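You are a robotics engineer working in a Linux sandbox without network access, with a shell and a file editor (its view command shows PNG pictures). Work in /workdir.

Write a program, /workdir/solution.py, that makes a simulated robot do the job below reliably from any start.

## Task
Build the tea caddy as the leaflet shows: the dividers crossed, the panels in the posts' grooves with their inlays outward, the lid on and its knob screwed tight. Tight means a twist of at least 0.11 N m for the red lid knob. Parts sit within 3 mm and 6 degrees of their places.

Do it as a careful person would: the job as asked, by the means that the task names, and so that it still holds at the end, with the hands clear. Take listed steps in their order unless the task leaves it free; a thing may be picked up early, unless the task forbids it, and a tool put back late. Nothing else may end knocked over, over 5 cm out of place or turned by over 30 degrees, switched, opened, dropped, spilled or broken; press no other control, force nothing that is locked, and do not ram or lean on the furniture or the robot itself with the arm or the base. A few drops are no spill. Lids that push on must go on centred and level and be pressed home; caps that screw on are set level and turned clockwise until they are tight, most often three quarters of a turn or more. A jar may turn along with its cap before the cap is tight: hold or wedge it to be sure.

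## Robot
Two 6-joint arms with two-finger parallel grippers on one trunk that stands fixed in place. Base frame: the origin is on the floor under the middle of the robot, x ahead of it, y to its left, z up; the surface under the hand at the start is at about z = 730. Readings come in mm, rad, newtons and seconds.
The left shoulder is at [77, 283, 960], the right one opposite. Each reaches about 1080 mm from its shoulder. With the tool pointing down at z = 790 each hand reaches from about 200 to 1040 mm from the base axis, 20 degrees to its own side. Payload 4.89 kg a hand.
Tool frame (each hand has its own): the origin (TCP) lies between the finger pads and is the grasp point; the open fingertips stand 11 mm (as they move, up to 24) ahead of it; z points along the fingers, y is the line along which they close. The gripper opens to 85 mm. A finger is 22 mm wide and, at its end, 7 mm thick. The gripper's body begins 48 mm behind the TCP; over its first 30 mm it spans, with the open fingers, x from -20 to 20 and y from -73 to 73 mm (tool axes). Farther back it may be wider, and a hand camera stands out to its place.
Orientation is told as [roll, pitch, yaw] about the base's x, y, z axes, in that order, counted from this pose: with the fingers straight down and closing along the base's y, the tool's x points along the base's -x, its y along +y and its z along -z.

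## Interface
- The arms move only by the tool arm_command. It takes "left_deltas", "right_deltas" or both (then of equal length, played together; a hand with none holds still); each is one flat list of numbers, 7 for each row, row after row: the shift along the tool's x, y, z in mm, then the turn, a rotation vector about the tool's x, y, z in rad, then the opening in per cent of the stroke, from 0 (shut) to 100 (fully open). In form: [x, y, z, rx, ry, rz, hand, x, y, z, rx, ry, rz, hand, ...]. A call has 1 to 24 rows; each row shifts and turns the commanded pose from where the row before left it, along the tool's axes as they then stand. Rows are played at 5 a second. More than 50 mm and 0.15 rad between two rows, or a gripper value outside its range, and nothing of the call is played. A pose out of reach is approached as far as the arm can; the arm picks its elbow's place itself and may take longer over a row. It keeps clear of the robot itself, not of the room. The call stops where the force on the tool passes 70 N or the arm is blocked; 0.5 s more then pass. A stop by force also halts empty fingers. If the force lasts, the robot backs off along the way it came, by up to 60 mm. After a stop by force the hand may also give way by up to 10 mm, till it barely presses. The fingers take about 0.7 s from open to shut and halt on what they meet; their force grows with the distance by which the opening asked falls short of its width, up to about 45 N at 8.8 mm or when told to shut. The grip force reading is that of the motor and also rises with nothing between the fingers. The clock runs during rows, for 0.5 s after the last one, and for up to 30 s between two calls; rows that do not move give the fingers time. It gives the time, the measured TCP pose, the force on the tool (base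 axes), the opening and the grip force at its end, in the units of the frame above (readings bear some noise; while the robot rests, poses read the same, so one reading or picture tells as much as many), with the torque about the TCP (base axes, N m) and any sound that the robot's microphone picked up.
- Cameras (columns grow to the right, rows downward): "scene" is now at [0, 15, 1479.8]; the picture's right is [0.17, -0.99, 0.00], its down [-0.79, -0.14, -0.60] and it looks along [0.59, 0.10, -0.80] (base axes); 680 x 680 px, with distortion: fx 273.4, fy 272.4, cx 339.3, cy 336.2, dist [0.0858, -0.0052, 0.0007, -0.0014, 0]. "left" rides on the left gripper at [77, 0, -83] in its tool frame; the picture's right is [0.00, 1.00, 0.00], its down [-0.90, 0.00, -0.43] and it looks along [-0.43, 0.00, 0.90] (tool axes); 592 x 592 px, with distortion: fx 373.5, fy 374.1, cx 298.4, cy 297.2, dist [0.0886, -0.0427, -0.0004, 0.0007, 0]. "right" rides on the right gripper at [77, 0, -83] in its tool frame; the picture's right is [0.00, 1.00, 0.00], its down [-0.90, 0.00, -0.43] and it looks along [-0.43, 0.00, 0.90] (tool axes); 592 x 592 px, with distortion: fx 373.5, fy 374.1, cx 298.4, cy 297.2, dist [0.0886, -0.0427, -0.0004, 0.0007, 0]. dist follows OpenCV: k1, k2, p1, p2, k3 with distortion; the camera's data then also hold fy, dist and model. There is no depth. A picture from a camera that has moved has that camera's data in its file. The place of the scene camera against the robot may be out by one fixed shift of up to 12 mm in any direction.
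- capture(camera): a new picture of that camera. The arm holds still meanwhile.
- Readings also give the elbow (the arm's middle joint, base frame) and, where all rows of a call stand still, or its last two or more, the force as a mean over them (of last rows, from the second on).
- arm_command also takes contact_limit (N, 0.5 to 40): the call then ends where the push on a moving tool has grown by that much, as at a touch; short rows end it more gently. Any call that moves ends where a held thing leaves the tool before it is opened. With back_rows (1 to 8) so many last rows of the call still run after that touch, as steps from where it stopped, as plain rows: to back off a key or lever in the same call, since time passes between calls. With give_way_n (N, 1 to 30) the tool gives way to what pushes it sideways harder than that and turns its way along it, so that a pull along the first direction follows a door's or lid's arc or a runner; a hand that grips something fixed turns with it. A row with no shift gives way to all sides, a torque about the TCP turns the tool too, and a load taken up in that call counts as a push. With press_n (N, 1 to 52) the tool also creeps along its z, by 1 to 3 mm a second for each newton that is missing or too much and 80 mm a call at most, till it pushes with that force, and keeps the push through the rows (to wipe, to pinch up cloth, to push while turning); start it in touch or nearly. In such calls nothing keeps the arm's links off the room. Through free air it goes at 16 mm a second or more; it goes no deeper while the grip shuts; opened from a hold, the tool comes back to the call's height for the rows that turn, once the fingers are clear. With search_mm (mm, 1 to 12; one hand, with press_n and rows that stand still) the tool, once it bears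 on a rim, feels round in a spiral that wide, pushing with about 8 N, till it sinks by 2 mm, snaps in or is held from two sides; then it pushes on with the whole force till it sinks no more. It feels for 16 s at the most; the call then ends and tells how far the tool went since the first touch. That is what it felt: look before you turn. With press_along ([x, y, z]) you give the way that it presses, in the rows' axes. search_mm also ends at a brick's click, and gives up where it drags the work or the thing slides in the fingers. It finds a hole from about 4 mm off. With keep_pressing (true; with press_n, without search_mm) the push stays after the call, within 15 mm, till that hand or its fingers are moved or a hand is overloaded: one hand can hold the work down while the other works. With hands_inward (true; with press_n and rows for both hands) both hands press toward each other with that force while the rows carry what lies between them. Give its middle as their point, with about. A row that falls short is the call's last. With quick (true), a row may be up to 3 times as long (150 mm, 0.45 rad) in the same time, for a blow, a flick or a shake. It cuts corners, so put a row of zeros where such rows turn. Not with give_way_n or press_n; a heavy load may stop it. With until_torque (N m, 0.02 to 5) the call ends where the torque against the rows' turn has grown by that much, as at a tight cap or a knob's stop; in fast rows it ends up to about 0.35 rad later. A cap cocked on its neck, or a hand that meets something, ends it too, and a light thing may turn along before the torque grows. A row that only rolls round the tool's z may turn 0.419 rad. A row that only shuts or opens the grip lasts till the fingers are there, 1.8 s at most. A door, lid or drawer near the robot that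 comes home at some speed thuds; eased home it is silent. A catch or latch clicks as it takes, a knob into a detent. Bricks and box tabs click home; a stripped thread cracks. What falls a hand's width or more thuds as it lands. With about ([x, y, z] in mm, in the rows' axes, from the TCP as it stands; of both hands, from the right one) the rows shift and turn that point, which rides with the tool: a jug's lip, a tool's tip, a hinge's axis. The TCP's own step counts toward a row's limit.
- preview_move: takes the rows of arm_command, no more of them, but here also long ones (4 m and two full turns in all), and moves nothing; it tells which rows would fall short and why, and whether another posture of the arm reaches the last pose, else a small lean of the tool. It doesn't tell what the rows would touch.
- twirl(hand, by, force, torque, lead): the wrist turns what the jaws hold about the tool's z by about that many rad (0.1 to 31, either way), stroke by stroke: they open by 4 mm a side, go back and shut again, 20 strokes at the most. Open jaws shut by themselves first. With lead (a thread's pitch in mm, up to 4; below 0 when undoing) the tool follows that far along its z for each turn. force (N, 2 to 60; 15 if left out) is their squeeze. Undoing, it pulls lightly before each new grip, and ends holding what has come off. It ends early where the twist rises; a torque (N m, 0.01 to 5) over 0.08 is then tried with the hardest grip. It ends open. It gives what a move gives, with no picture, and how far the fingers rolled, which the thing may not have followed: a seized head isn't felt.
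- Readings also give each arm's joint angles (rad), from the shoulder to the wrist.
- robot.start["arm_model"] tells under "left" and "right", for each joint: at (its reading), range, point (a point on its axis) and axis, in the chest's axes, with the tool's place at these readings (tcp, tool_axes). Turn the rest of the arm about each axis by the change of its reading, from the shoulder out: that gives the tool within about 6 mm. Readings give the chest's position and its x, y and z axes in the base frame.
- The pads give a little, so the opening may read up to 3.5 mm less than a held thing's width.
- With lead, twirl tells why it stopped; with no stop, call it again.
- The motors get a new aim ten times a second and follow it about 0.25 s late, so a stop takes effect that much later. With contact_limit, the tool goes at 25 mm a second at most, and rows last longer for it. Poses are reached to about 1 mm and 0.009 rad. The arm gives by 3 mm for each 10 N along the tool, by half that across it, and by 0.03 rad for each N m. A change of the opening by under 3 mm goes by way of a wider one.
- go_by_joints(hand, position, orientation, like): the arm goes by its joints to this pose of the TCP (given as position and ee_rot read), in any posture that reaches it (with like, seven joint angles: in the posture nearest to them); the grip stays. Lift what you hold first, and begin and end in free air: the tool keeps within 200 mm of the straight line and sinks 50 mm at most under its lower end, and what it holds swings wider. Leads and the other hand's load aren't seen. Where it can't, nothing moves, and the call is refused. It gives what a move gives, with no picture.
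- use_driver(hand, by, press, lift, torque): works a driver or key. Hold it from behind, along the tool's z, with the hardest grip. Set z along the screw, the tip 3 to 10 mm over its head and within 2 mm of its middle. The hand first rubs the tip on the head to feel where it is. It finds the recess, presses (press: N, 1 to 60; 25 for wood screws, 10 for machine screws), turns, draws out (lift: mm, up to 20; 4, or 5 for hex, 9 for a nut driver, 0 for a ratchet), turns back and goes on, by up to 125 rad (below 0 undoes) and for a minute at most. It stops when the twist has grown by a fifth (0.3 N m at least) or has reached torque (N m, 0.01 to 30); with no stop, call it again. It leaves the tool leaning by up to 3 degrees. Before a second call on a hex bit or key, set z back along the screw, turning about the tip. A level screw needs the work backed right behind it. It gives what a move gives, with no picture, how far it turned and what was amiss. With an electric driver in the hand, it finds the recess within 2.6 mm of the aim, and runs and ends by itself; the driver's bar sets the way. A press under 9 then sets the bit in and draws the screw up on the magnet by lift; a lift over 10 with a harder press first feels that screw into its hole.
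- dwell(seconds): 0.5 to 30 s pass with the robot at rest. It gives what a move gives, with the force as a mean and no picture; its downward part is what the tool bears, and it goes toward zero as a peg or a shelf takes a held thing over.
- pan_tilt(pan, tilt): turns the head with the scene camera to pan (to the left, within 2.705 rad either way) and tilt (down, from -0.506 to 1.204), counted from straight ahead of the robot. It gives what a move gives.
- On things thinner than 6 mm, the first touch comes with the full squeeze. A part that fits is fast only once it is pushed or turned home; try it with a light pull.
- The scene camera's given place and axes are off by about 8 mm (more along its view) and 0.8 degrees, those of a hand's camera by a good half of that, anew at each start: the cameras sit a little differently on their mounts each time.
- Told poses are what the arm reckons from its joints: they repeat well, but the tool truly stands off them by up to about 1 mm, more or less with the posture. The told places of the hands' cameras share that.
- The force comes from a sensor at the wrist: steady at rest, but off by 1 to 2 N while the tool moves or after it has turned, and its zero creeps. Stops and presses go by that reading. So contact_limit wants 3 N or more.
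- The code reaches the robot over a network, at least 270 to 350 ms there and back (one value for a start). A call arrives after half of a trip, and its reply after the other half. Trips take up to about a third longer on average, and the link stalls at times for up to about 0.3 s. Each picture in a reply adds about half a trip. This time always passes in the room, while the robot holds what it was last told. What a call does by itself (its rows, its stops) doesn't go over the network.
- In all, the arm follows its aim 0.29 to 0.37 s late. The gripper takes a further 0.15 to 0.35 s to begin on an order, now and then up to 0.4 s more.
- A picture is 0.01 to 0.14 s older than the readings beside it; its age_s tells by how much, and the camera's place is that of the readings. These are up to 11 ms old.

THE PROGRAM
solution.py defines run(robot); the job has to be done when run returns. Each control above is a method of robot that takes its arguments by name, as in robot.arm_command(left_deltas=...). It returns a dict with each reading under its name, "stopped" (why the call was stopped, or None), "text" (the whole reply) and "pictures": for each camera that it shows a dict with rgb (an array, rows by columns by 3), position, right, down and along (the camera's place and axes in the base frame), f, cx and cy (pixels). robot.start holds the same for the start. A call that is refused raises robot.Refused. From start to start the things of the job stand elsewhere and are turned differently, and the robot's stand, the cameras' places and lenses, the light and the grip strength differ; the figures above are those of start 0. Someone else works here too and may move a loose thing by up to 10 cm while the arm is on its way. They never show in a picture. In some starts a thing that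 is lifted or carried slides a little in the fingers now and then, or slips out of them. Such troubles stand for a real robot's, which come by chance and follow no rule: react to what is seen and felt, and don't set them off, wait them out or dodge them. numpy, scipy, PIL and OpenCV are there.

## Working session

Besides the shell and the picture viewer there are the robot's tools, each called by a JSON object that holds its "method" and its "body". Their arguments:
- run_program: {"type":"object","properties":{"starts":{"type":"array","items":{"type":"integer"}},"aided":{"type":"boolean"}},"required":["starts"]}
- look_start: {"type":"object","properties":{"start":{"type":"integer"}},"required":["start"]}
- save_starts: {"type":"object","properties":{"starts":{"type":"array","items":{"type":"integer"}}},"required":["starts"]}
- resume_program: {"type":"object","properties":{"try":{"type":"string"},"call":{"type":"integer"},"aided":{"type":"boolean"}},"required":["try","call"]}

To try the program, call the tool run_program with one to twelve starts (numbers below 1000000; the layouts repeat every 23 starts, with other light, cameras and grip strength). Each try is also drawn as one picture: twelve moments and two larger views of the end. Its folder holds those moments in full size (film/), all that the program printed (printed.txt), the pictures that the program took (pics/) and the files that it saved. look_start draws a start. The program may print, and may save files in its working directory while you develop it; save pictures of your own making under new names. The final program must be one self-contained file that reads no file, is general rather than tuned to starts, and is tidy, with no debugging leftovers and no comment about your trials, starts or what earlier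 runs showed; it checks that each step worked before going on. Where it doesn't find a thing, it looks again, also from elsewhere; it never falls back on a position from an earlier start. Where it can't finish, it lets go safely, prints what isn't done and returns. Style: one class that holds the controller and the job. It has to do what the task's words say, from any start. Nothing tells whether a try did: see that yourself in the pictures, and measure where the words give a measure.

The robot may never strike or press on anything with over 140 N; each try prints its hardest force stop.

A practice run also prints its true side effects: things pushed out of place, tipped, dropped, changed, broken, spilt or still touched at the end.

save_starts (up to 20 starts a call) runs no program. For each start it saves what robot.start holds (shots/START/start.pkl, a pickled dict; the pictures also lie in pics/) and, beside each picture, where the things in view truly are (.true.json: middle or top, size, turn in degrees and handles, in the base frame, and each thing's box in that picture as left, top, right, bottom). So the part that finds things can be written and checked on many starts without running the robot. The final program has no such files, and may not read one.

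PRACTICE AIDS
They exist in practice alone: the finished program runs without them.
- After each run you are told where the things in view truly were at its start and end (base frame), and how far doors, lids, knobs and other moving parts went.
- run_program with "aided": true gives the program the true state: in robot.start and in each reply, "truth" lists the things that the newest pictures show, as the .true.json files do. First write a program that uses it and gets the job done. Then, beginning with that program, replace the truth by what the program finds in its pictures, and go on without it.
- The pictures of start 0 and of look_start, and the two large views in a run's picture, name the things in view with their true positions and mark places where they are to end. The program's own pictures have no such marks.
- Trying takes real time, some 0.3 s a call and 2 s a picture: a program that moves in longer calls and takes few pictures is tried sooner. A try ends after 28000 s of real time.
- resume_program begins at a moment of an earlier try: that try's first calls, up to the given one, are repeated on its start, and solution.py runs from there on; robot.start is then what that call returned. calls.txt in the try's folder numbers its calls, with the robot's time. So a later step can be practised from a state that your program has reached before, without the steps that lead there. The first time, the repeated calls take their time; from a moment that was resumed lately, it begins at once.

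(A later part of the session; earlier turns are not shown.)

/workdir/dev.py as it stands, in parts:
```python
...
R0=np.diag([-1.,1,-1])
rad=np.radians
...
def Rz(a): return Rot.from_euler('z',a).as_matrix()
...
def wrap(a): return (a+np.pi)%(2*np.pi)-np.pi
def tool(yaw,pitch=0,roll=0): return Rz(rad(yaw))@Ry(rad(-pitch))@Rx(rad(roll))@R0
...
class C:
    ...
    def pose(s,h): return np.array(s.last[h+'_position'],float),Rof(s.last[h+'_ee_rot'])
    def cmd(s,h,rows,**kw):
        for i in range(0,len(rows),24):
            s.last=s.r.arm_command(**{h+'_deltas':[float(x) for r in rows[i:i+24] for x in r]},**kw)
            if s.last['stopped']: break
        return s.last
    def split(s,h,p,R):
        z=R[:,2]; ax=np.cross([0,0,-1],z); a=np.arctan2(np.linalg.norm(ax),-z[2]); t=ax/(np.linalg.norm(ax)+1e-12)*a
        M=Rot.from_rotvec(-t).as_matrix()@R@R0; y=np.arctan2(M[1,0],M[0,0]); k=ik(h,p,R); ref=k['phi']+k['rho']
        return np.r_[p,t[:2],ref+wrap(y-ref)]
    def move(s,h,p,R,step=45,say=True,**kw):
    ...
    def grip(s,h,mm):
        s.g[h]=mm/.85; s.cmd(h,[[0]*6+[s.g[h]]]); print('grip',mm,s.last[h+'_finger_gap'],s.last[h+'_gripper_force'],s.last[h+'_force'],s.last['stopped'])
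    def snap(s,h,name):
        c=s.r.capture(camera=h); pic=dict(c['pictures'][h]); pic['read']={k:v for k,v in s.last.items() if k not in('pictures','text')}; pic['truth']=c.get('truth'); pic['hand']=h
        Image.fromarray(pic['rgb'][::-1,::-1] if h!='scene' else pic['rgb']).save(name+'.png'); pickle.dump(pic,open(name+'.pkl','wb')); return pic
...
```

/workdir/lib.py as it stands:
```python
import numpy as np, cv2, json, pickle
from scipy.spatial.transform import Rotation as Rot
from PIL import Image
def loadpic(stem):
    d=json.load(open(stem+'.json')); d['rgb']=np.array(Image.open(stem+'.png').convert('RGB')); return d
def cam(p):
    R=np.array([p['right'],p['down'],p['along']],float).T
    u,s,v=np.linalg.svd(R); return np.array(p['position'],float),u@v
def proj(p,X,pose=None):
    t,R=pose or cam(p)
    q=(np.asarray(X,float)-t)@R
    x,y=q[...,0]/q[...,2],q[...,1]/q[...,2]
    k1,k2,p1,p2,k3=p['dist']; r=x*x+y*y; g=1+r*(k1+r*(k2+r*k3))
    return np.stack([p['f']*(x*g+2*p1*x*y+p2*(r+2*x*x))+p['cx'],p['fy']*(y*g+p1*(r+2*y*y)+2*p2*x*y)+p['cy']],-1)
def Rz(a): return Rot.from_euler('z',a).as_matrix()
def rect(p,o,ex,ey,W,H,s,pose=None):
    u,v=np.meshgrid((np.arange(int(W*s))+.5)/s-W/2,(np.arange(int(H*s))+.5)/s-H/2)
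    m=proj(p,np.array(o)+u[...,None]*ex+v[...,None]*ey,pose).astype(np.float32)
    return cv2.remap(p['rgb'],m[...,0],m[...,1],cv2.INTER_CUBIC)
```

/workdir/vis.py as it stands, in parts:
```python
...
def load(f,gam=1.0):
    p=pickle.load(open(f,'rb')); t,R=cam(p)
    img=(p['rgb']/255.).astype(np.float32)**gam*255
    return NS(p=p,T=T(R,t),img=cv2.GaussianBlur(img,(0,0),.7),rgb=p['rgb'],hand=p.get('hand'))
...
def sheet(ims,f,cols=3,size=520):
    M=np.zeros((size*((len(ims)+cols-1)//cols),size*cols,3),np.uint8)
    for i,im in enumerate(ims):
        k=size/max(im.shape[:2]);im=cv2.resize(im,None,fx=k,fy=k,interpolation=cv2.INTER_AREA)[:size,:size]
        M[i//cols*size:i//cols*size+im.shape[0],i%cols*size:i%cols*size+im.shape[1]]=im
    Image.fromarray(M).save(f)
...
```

View /workdir/m1.png

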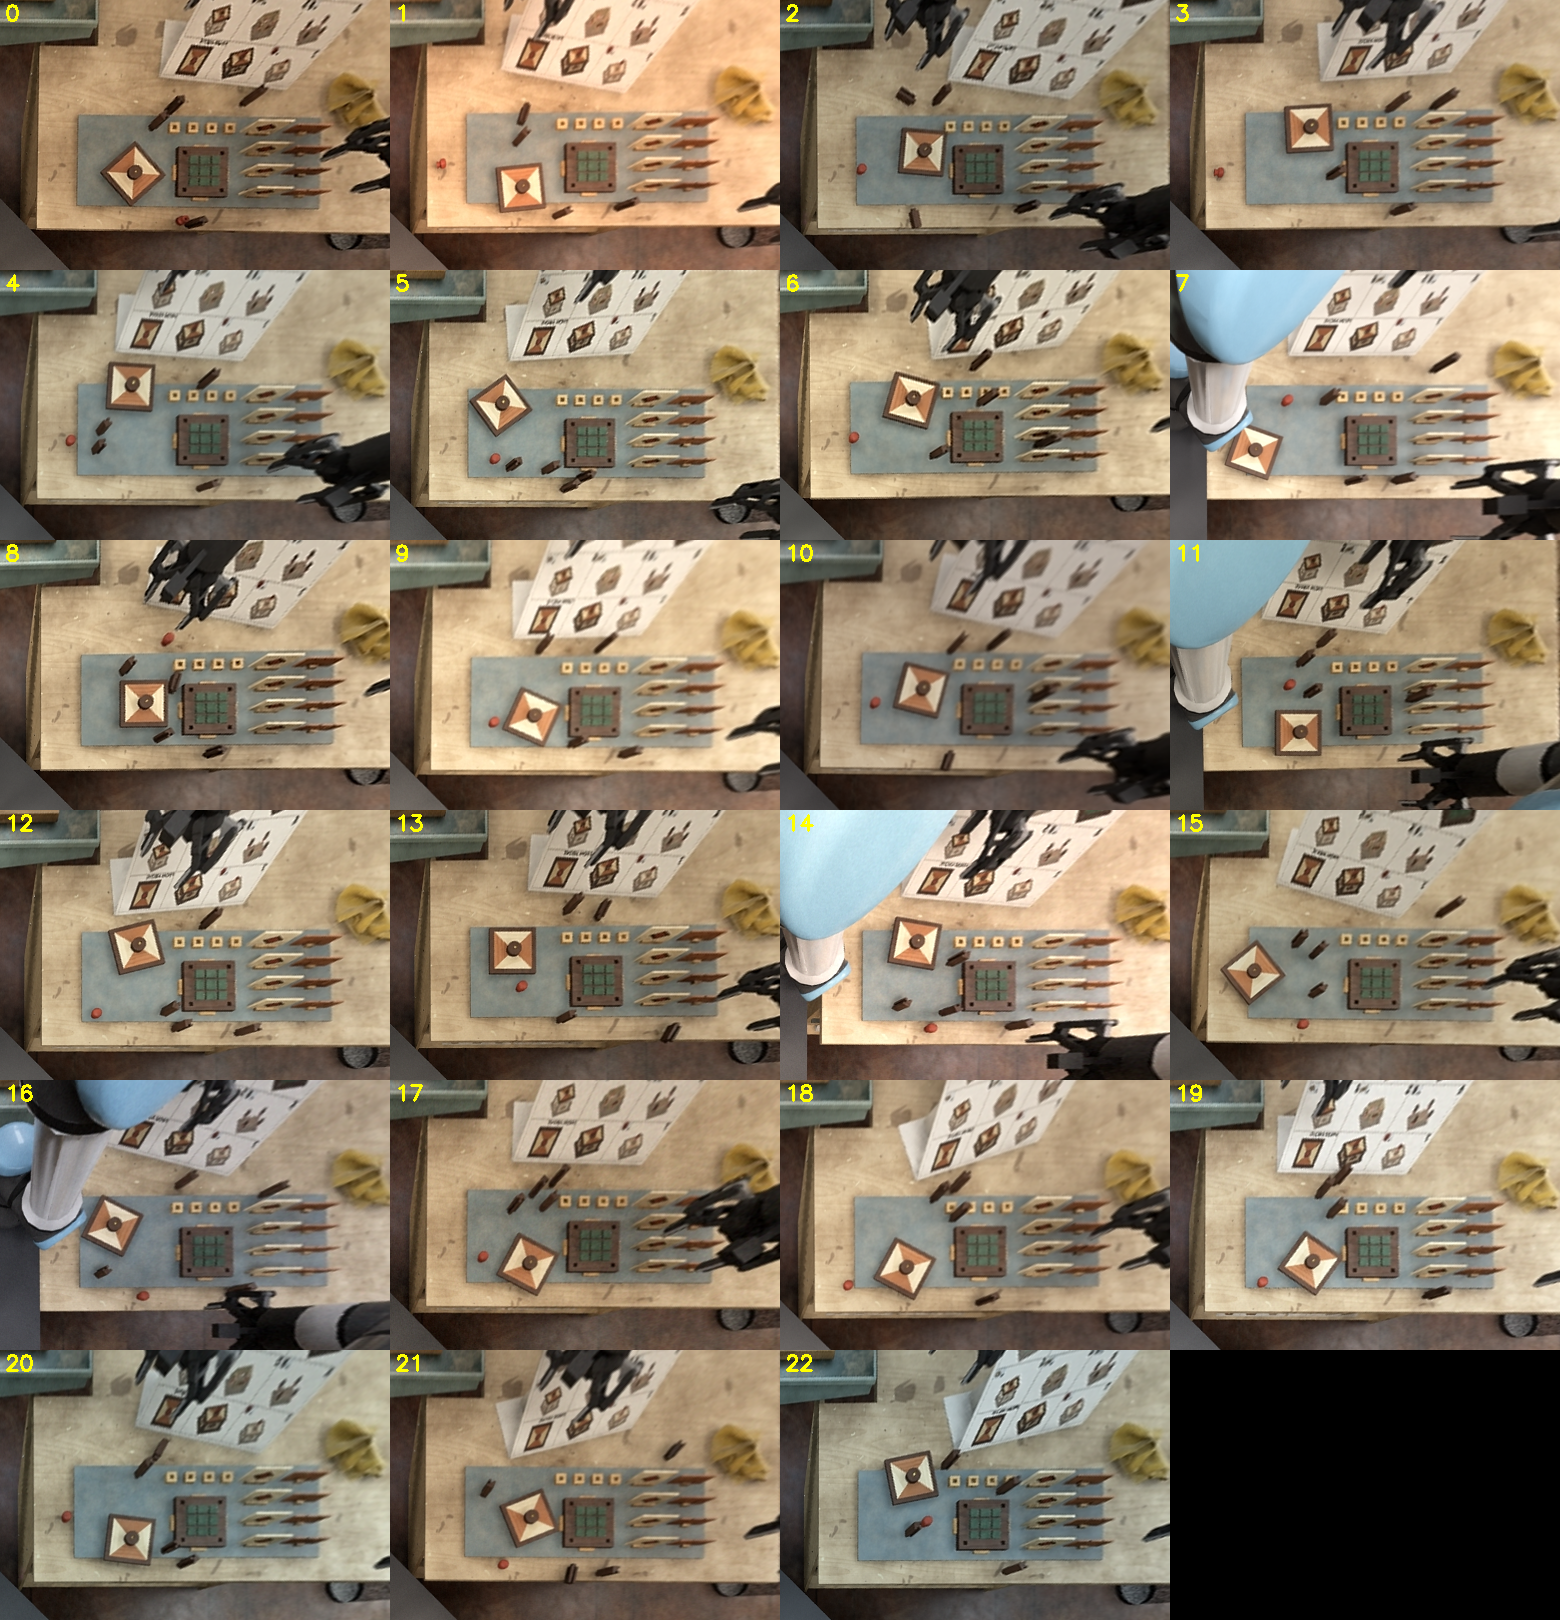

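```bash
cd /workdir; cat > t1.py <<'E'
from vis import *
import matplotlib
E
python3 t1.py 2>&1 | tail -1; cat > t1.py <<'E'
from vis import *
np.set_printoptions(precision=2,suppress=True,linewidth=150)
S={};ims=[]
for s in range(26):
  st=pickle.load(open(f'shots/{s}/start.pkl','rb'))
  Tt=json.load(open(f'shots/{s}/pics/000_scene.true.json'))['things']
  b=[t for t in Tt if t['name']=='caddy base'][0];Q=Rz(rad(b['yaw']));o=np.array([*b['centre'][:2],0])
  for c in ['left','right','scene']:
    p=st['pictures'][c];img=cv2.GaussianBlur(p['rgb'].astype(np.float32),(0,0),1)
    def col(X):
        u=np.round(proj(p,np.array(X,float))).astype(int);H=img.shape[0]
        ok=(u>3).all(1)&(u<H-4).all(1)
        if c!='scene': ok&=(u[:,1]<355)|((abs(u[:,0]-296)<110)&(u[:,1]<540))
        return np.median(img[u[ok,1],u[ok,0]],0) if ok.sum()>=max(1,len(X)*.15) else None
    g=lambda xs,ys,z:[o+Q@[x,y,z] for x in xs for y in ys]
    board=col(g(range(-120,390,20),[-95,100,110,178],739))
    if board is None: continue
    if c!='scene': ims.append(p['rgb'])
    d={'raw board':board,'table':col(g(range(-400,500,30),[-150,230],730)),'base':col(g(range(-40,41,10),[-64,64],755)+g([-64,64],range(-40,41,10),755)),'pad':col(g([-35,0,35],[-35,0,35],760))}
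    for t in Tt:
        P=np.array(t['centre']);R=Rz(rad(t['yaw']))
        if 'knob' in t['name']: d['knob']=col([P+[0,0,5]])
        if 'veneer' in t['name']: d['orange']=col([P+R@[x,y,-2] for x in(-10,0,10) for y in(-45,45)]);d['cream']=col([P+R@[y,x,-2] for x in(-10,0,10) for y in(-45,45)])
        if 'post' in t['name'] and c!='scene': d['post%d'%len(d)]=col([P+[0,0,k] for k in(-10,0,10)])
    for k,v in d.items():
        if v is None: continue
        l=np.log(v if k=='raw board' else v/board);S.setdefault((c=='scene',k.rstrip('0123456789')),[]).append([l[1],l[0]-l[1],l[2]-l[1]])
for k,v in sorted(S.items()): v=np.array(v);print(k,len(v),'G',np.percentile(v[:,0],[0,10,50,90,100]),'R/G',np.percentile(v[:,1],[0,10,50,90,100]),'B/G',np.percentile(v[:,2],[0,10,50,90,100]))
sheet([i[::-1,::-1].copy() for i in ims[:42]],'m1.png',7,240)
E
python3 t1.py
```

```text
ModuleNotFoundError: No module named 'matplotlib'
(False, 'base') 36 G [-0.64 -0.6  -0.5  -0.4  -0.36] R/G [0.17 0.22 0.27 0.31 0.33] B/G [-0.17 -0.15 -0.12 -0.1  -0.07]
(False, 'cream') 28 G [0.38 0.41 0.46 0.52 0.56] R/G [-0.    0.04  0.09  0.13  0.14] B/G [-0.18 -0.16 -0.13 -0.1  -0.09]
(False, 'knob') 21 G [-0.93 -0.73 -0.5  -0.34 -0.05] R/G [0.01 0.65 0.74 0.83 0.87] B/G [-0.28 -0.24 -0.2  -0.17 -0.02]
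(False, 'orange') 29 G [-0.15 -0.12 -0.07 -0.    0.08] R/G [0.01 0.38 0.42 0.45 0.46] B/G [-0.35 -0.35 -0.32 -0.29  0.01]
(False, 'pad') 29 G [-0.43 -0.34 -0.27 -0.2  -0.19] R/G [-0.29 -0.26 -0.22 -0.17 -0.15] B/G [-0.27 -0.22 -0.19 -0.16 -0.13]
(False, 'post') 81 G [-3.17 -2.08 -1.23 -0.78 -0.09] R/G [0.15 0.31 0.42 0.52 0.82] B/G [-0.72 -0.44 -0.31 -0.16 -0.11]
(False, 'raw board') 47 G [4.63 4.74 4.91 5.09 5.34] R/G [-0.14 -0.06 -0.03  0.02  0.04] B/G [-0.12 -0.09 -0.05 -0.01  0.05]
(False, 'table') 47 G [0.01 0.11 0.19 0.25 0.33] R/G [0.07 0.14 0.17 0.2  0.24] B/G [-0.22 -0.21 -0.18 -0.16 -0.13]
(True, 'base') 26 G [-0.63 -0.57 -0.49 -0.43 -0.26] R/G [-0.02  0.11  0.16  0.25  0.27] B/G [-0.14 -0.13 -0.1  -0.07 -0.06]
(True, 'cream') 26 G [-0.57 -0.05  0.47  0.53  0.56] R/G [-0.08  0.02  0.09  0.14  0.24] B/G [-0.15 -0.14 -0.11 -0.06 -0.05]
(True, 'knob') 26 G [-0.92 -0.86 -0.44 -0.12  0.05] R/G [-0.08  0.13  0.65  0.81  0.86] B/G [-0.35 -0.25 -0.16  0.01  0.03]
(True, 'orange') 26 G [-0.43 -0.21 -0.1  -0.06 -0.04] R/G [0.34 0.34 0.4  0.44 0.44] B/G [-0.33 -0.31 -0.29 -0.25 -0.18]
(True, 'pad') 26 G [-0.66 -0.52 -0.43 -0.32 -0.27] R/G [-0.16 -0.14 -0.09 -0.    0.02] B/G [-0.16 -0.16 -0.13 -0.1  -0.06]
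(True, 'raw board') 26 G [4.72 4.76 4.87 5.04 5.1 ] R/G [-0.13 -0.07 -0.01  0.05  0.13] B/G [-0.17 -0.13 -0.08 -0.02  0.01]
(True, 'table') 26 G [0.14 0.21 0.23 0.26 0.29] R/G [0.08 0.1  0.14 0.17 0.18] B/G [-0.19 -0.18 -0.15 -0.12 -0.09]
```

View /workdir/m1.png

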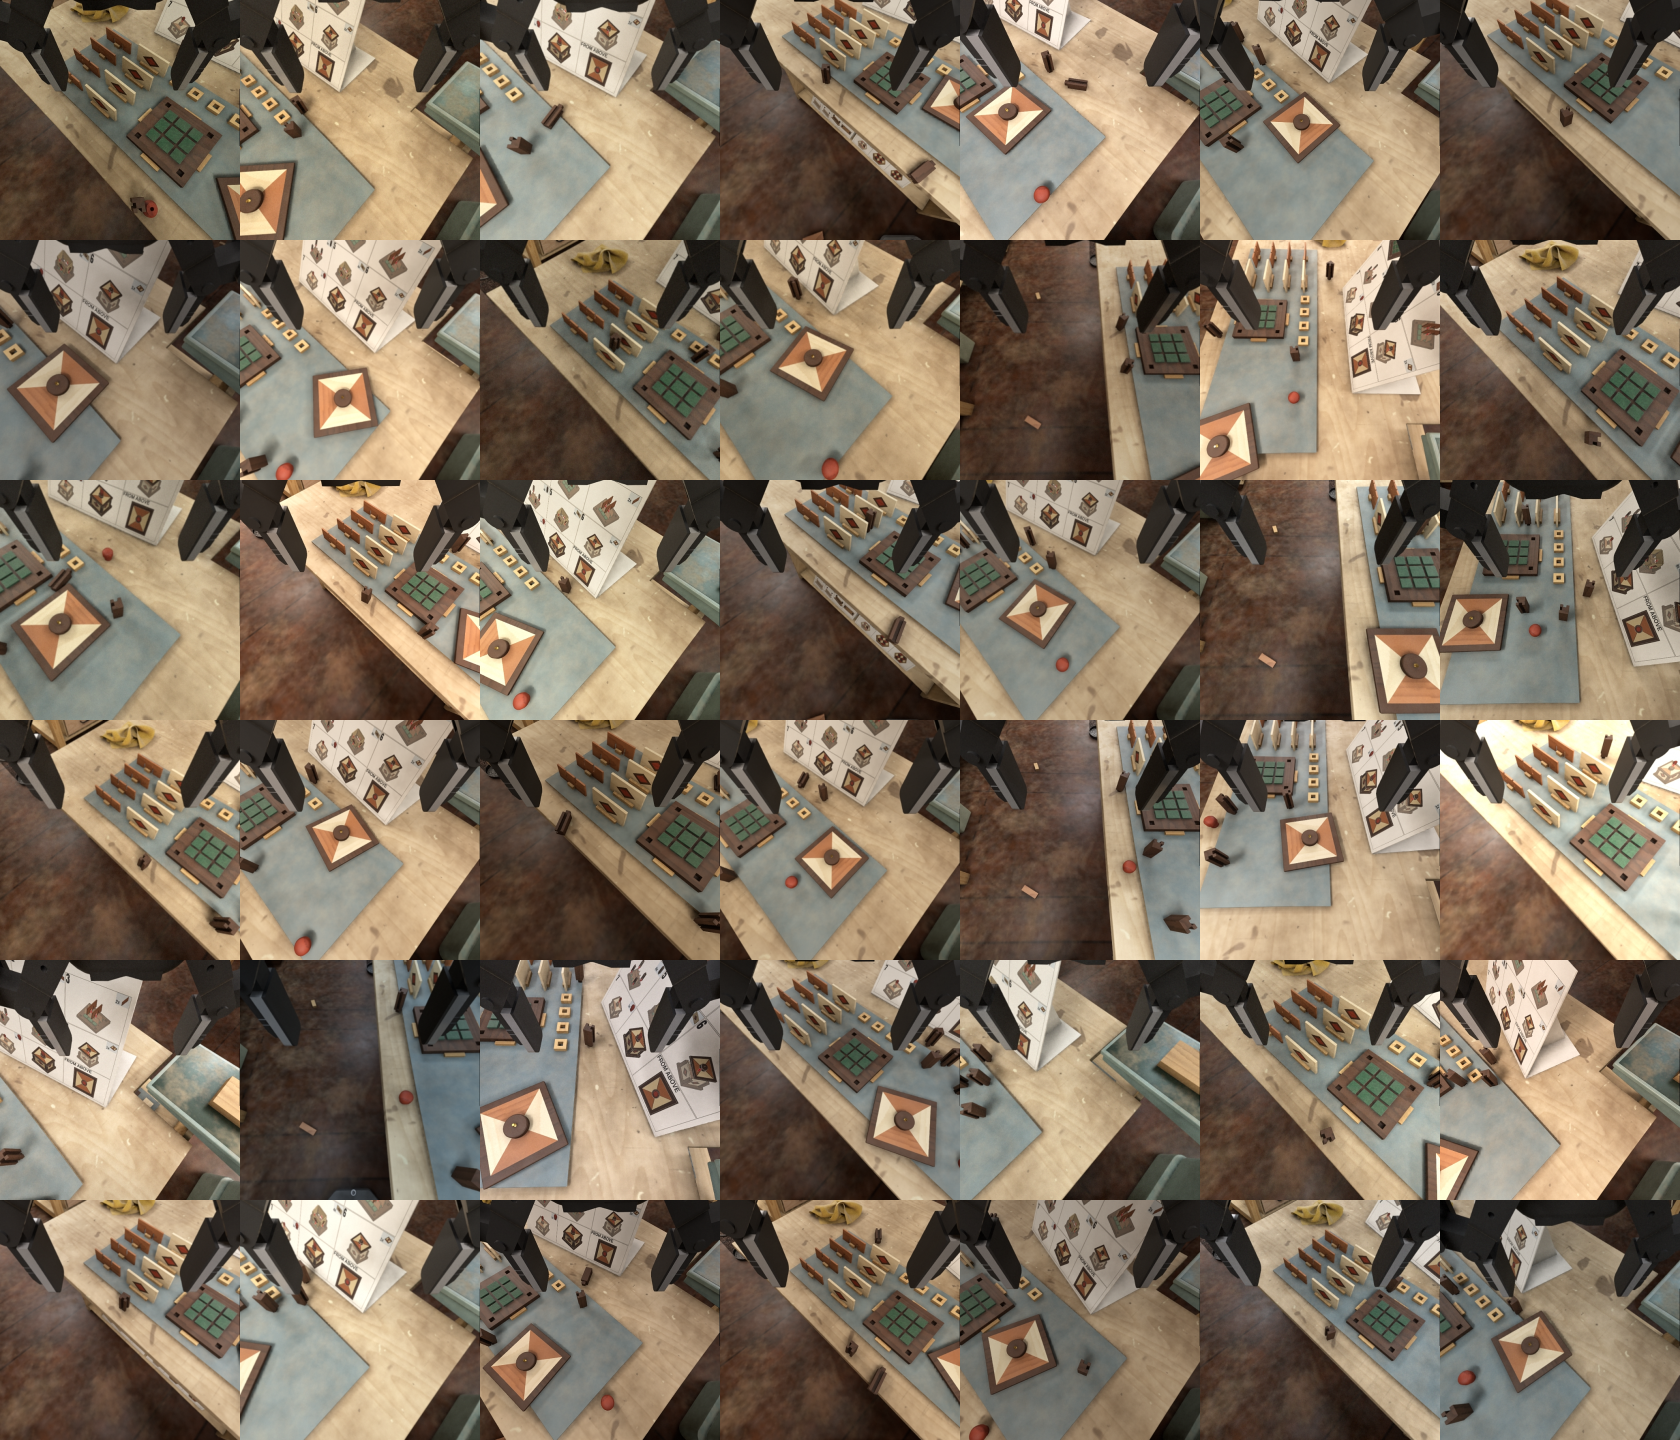

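```bash
cd /workdir; cat > exp.py <<'E'
def run(robot):
    c=C(robot); L='left'; Rr='right'
    B=np.array([739.3,194.2,0]); Q=Rz(rad(-134.95))
    def b(x,y,z): return B+Q@np.array([x,y,z])
    def st(tag):
        r=c.last;print('  ',tag,np.round(Q.T@(r['left_position']-B),1),'F',r['left_force'],'T',r['left_wrist_torque'],'gap',r['left_finger_gap'],r['stopped'],[l for l in r['text'].split('\n') if not l.startswith(('left_','right_','time','chest','head','left joints','stopped'))])
    def mv(p,R,**k): c.move(L,p,R,say=False,**k)
    def fine(p,R):
        for k in range(3):
            mv(p+[0,0,3],R);mv(p,R)
            if np.linalg.norm(c.pose(L)[0]-p)<.5:break
    def vert(dz,n,**k):
        R=c.pose(L)[1];c.cmd(L,[[*(R.T@[0,0,dz/n]),0,0,0,c.g[L]]]*n,**k)
    def put(p,R,depth,name,press=15,op=20):
        mv([*p[:2],900],R);fine(p+[0,0,depth+3],R);st('hover');c.snap(L,name+'_hover')
        vert(-depth-6,int((depth+6)/2.5),contact_limit=5);st('down (want %.1f)'%p[2])
        down=list(c.pose(L)[1].T@[0,0,-1.])
        if c.pose(L)[0][2]>p[2]+2:
            c.cmd(L,[[0]*6+[c.g[L]]]*3,press_n=press,search_mm=3,press_along=down);st('search')
        else: c.cmd(L,[[0]*6+[c.g[L]]]*6,press_n=press,press_along=down);st('press')
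        vert(5,2,contact_limit=8);st('up5')
        vert(3,2,contact_limit=5);st('up3')
        vert(-12,5,contact_limit=5);st('down again')
        c.grip(L,op);vert(70,2)
        t=c.snap(L,name+'_after')['truth']
        for t in t:
            q=Q.T@(t['centre']-B)
            if abs(q[:2]).max()<80 and 'base' not in t['name'] and 'board' not in t['name']:print('     ',t['name'],np.round(q,1),t['yaw'],t['tilt'])
    def get(p,R,op,name):
        mv([*p[:2],900],R);c.grip(L,op);fine(p+[0,0,35],R);vert(-35,7,contact_limit=6);st('at grasp');c.grip(L,0);st('gripped');vert(20,4);st('lifted');vert(60,2);c.snap(L,name+'_held')
    c.move(Rr,[550,-350,1050],R0)
    for k in range(2):
        y=-65+68*k;R=tool(45,[0,20][k]);dx=[0,20][k]
        get(b(-325+dx,y,786),R,20,'d%d'%k);put(b(dx,[-19,19][k],802),R,5,'d%d'%k)
    for k in range(2):
        y=71+68*k;R=tool(45,25)
        get(b(-325+42,y,787),R,20,'d%d'%(k+2));put(b([19,-19][k],-42,803),tool(-45,25),40,'d%d'%(k+2))
    P=[(632,304,730,-64),(858,64,739,-118),(522,-58,739,-74),(467,-25,739,35)]
    for k,(x,y,z,yaw) in enumerate(P):
        a=(yaw+45)%90-45;get(np.array([x,y,z+69.]),tool(a),40,'p%d'%k)
        cx,cy=[(-60,-60),(60,-60),(60,60),(-60,60)][k];ty=wrap(rad(-135+90*k+a-yaw))
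        put(b(cx+[0,1,0,2][k],cy,745+69),tool(np.degrees(ty)),10,'p%d'%k,op=34)
    for k in range(4):
        ty=[45,135,-45,45][k];g=[45,45,45,-135][k]
        mv(b(-100,0,900),tool(g))
        get(b(-185,-65+68*k,802),tool(g,[0,0,10,0][k]) if k<3 else tool(45,12),20,'w%d'%k)
        cx,cy=[(0,-60),(60,0),(-60,0),(0,60)][k]
        put(b(cx,cy,818),tool(ty,[0,0,10,0][k]) if k<3 else tool(-135,12),56,'w%d'%k,op=18)
    c.grip(L,85);t=[t for t in c.snap('scene','sc')['truth'] if 'veneer' in t['name']][0];print(t)
    get(np.array([*t['centre'][:2],779.]),tool(t['yaw']),60,'lid');put(b(0,0,779+65),tool(45),7,'lid',op=70)
    mv([437,-106,900],tool(0));get(np.array([437,-106,765.]),tool(0),50,'knob')
    mv(b(0,0,920),tool(0));fine(b(0,0,831+35+11),tool(0));c.snap(L,'knob_hover');vert(-14,6,contact_limit=5);st('down')
    for k in range(2):
        c.last=robot.twirl(hand=L,by=20,force=20,torque=.15,lead=1.0);st('twirl')
    c.g[L]=100;vert(60,2);c.snap(L,'end')
E
cat dev.py exp.py > solution.py
```

```text
(no output)
```

{"method": "run_program", "body": {"starts": [4], "aided": true}}

```text
start 4: the program ran to its end; ended at 675 s after 376 calls; force stops 0; side effects: none; picture: runs/009_start4/film.png
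truly, at the start (base frame, mm): grooved corner post middle [858.0, 64.0, 772.0], turned -118.0 degrees; inlaid side panel middle [824.0, 371.0, 767.0], turned -135.0 degrees; slotted divider middle [923.0, 470.0, 759.0], turned -135.0 degrees; grooved corner post middle [632.0, 304.0, 763.0], turned -64.0 degrees; inlaid side panel middle [872.0, 323.0, 767.0], turned -135.0 degrees; slotted divider middle [971.0, 422.0, 759.0], turned -135.0 degrees; grooved corner post middle [522.0, -58.0, 772.0], turned -74.0 degrees; inlaid side panel middle [920.0, 275.0, 767.0], turned -135.0 degrees; slotted divider middle [1019.0, 374.0, 759.0], turned -135.0 degrees; grooved corner post middle [467.0, -25.0, 772.0], turned 35.0 degrees; inlaid side panel middle [968.0, 227.0, 767.0], turned -135.0 degrees; slotted divider middle [1067.0, 326.0, 759.0], turned -135.0 degrees; veneered caddy lid middle [694.0, -92.0, 756.0], turned 48.0 degrees; red lid knob middle [437.0, -106.0, 745.0], turned -164.0 degrees; caddy base middle [739.0, 194.0, 749.0], turned -135.0 degrees; caddy leaflet middle [964.0, -117.0, 863.0], turned -131.0 degrees
truly, at the end (base frame, mm): grooved corner post middle [654.0, 193.0, 778.0], turned -44.0 degrees; inlaid side panel middle [695.0, 236.0, 783.0], turned -134.0 degrees; slotted divider middle [719.0, 179.0, 764.0], turned -134.0 degrees; grooved corner post middle [737.0, 280.0, 778.0], turned -135.0 degrees; inlaid side panel middle [646.0, 86.0, 742.0], turned -29.0 degrees; slotted divider middle [746.0, 151.0, 764.0], turned -134.0 degrees; grooved corner post middle [766.0, 84.0, 760.0], turned 45.0 degrees; slotted divider middle [717.0, 154.0, 786.0], turned 135.0 degrees; slotted divider middle [799.0, 127.0, 773.0], turned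 137.0 degrees; veneered caddy lid middle [741.0, 189.0, 823.0], turned 54.0 degrees; red lid knob middle [704.0, 231.0, 835.0], turned -37.0 degrees; caddy base middle [739.0, 195.0, 749.0], turned -134.0 degrees; caddy parts board middle [767.0, 166.0, 740.0], turned -135.0 degrees; caddy leaflet middle [964.0, -117.0, 863.0], turned -131.0 degrees; rough oak board middle [679.0, -651.0, 791.0], turned 45.0 degrees
over [0.000e+00 4.000e-01 8.542e+02] F [0.2, 0.1, -0.4] T [-0.12, -0.01, -0.01] gap 44.0 None []
   down (want 844.0) [-4.000e-01  8.000e-01  8.514e+02] F [-0.2, 0.1, 0.6] T [-0.07, -0.08, 0.02] gap 44.0 stopped in row 4 (left hand): the force on the tool changed by as much as was asked; the commanded pose now lies on the row's line, as far along as the tool got []
   search [6.000e-01 2.000e+00 8.497e+02] F [0.7, 1.0, 6.0] T [0.05, 0.03, -0.04] gap 44.0 None ['the left tool went since the first touch: [0.6, -1.6, -1.4]']
   up5 [  1.6   2.2 851.2] F [0.0, 0.2, -2.6] T [-0.01, 0.0, 0.02] gap 44.0 None []
   up3 [  1.6   2.2 854.1] F [-0.6, -0.4, -1.9] T [0.04, -0.12, -0.01] gap 44.0 None []
   down again [  1.3   2.8 850. ] F [0.3, -0.7, 0.4] T [0.08, 0.0, 0.06] gap 44.0 stopped in row 5 (left hand): the force on the tool changed by as much as was asked; the commanded pose now lies on the row's line, as far along as the tool got []
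grip 70 70.1 0.1 [0.0, -0.3, -0.1] None
      grooved corner post [ 61.1 -59.5 778. ] -44.0 0
      inlaid side panel [  1.7 -60.9 783. ] -134.0 0
      slotted divider [ 25.1  -3.6 764. ] -134.0 84
      grooved corner post [-58.4 -61.5 778. ] -135.0 1
      slotted divider [ 25.8  35.3 766. ] -134.0 75
      grooved corner post [ 59.1  74.1 781. ] 46.0 29
      inlaid side panel [-60.5  -1.4 783. ] 136.0 0
      slotted divider [ 44.2  12.6 786. ] 134.0 178
      grooved corner post [-60.4  62.2 779. ] 136.0 6
      inlaid side panel [-26.5   1.4 783. ] -46.0 90
      veneered caddy lid [  2.5   3.5 824. ] 53.0 2
grip 50 49.9 0.0 [-0.5, 0.4, 1.2] None
   at grasp [425.6  -2.  765.3] F [-1.0, 0.3, 0.4] T [0.01, -0.15, 0.0] gap 49.9 None []
grip 0 29.4 37.1 [-0.3, -0.1, 0.7] None
   gripped [425.7  -1.9 765.3] F [-0.3, -0.1, 0.7] T [0.02, -0.05, -0.02] gap 29.4 None []
   lifted [425.7  -1.9 784.5] F [0.2, 0.3, -0.5] T [-0.03, 0.04, -0.03] gap 29.4 None []
   down [-2.000e-01  5.000e-01  8.764e+02] F [-0.2, 0.0, 0.9] T [-0.03, -0.05, 0.01] gap 29.4 stopped in row 3 (left hand): the force on the tool changed by as much as was asked; the commanded pose now lies on the row's line, as far along as the tool got []
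   twirl [-8.000e-01 -4.000e-01  8.734e+02] F [0.5, -1.0, -1.3] T [0.13, 0.08, 0.05] gap 0.0 the grip shut on nothing ['fingers rolled: 2.793', 'strokes: 2']
   twirl [-8.000e-01 -3.000e-01  8.734e+02] F [0.1, -1.3, -1.3] T [0.18, 0.03, 0.04] gap 0.0 the jaws are shut, and hold nothing ['fingers rolled: 0.0', 'strokes: 0']
```

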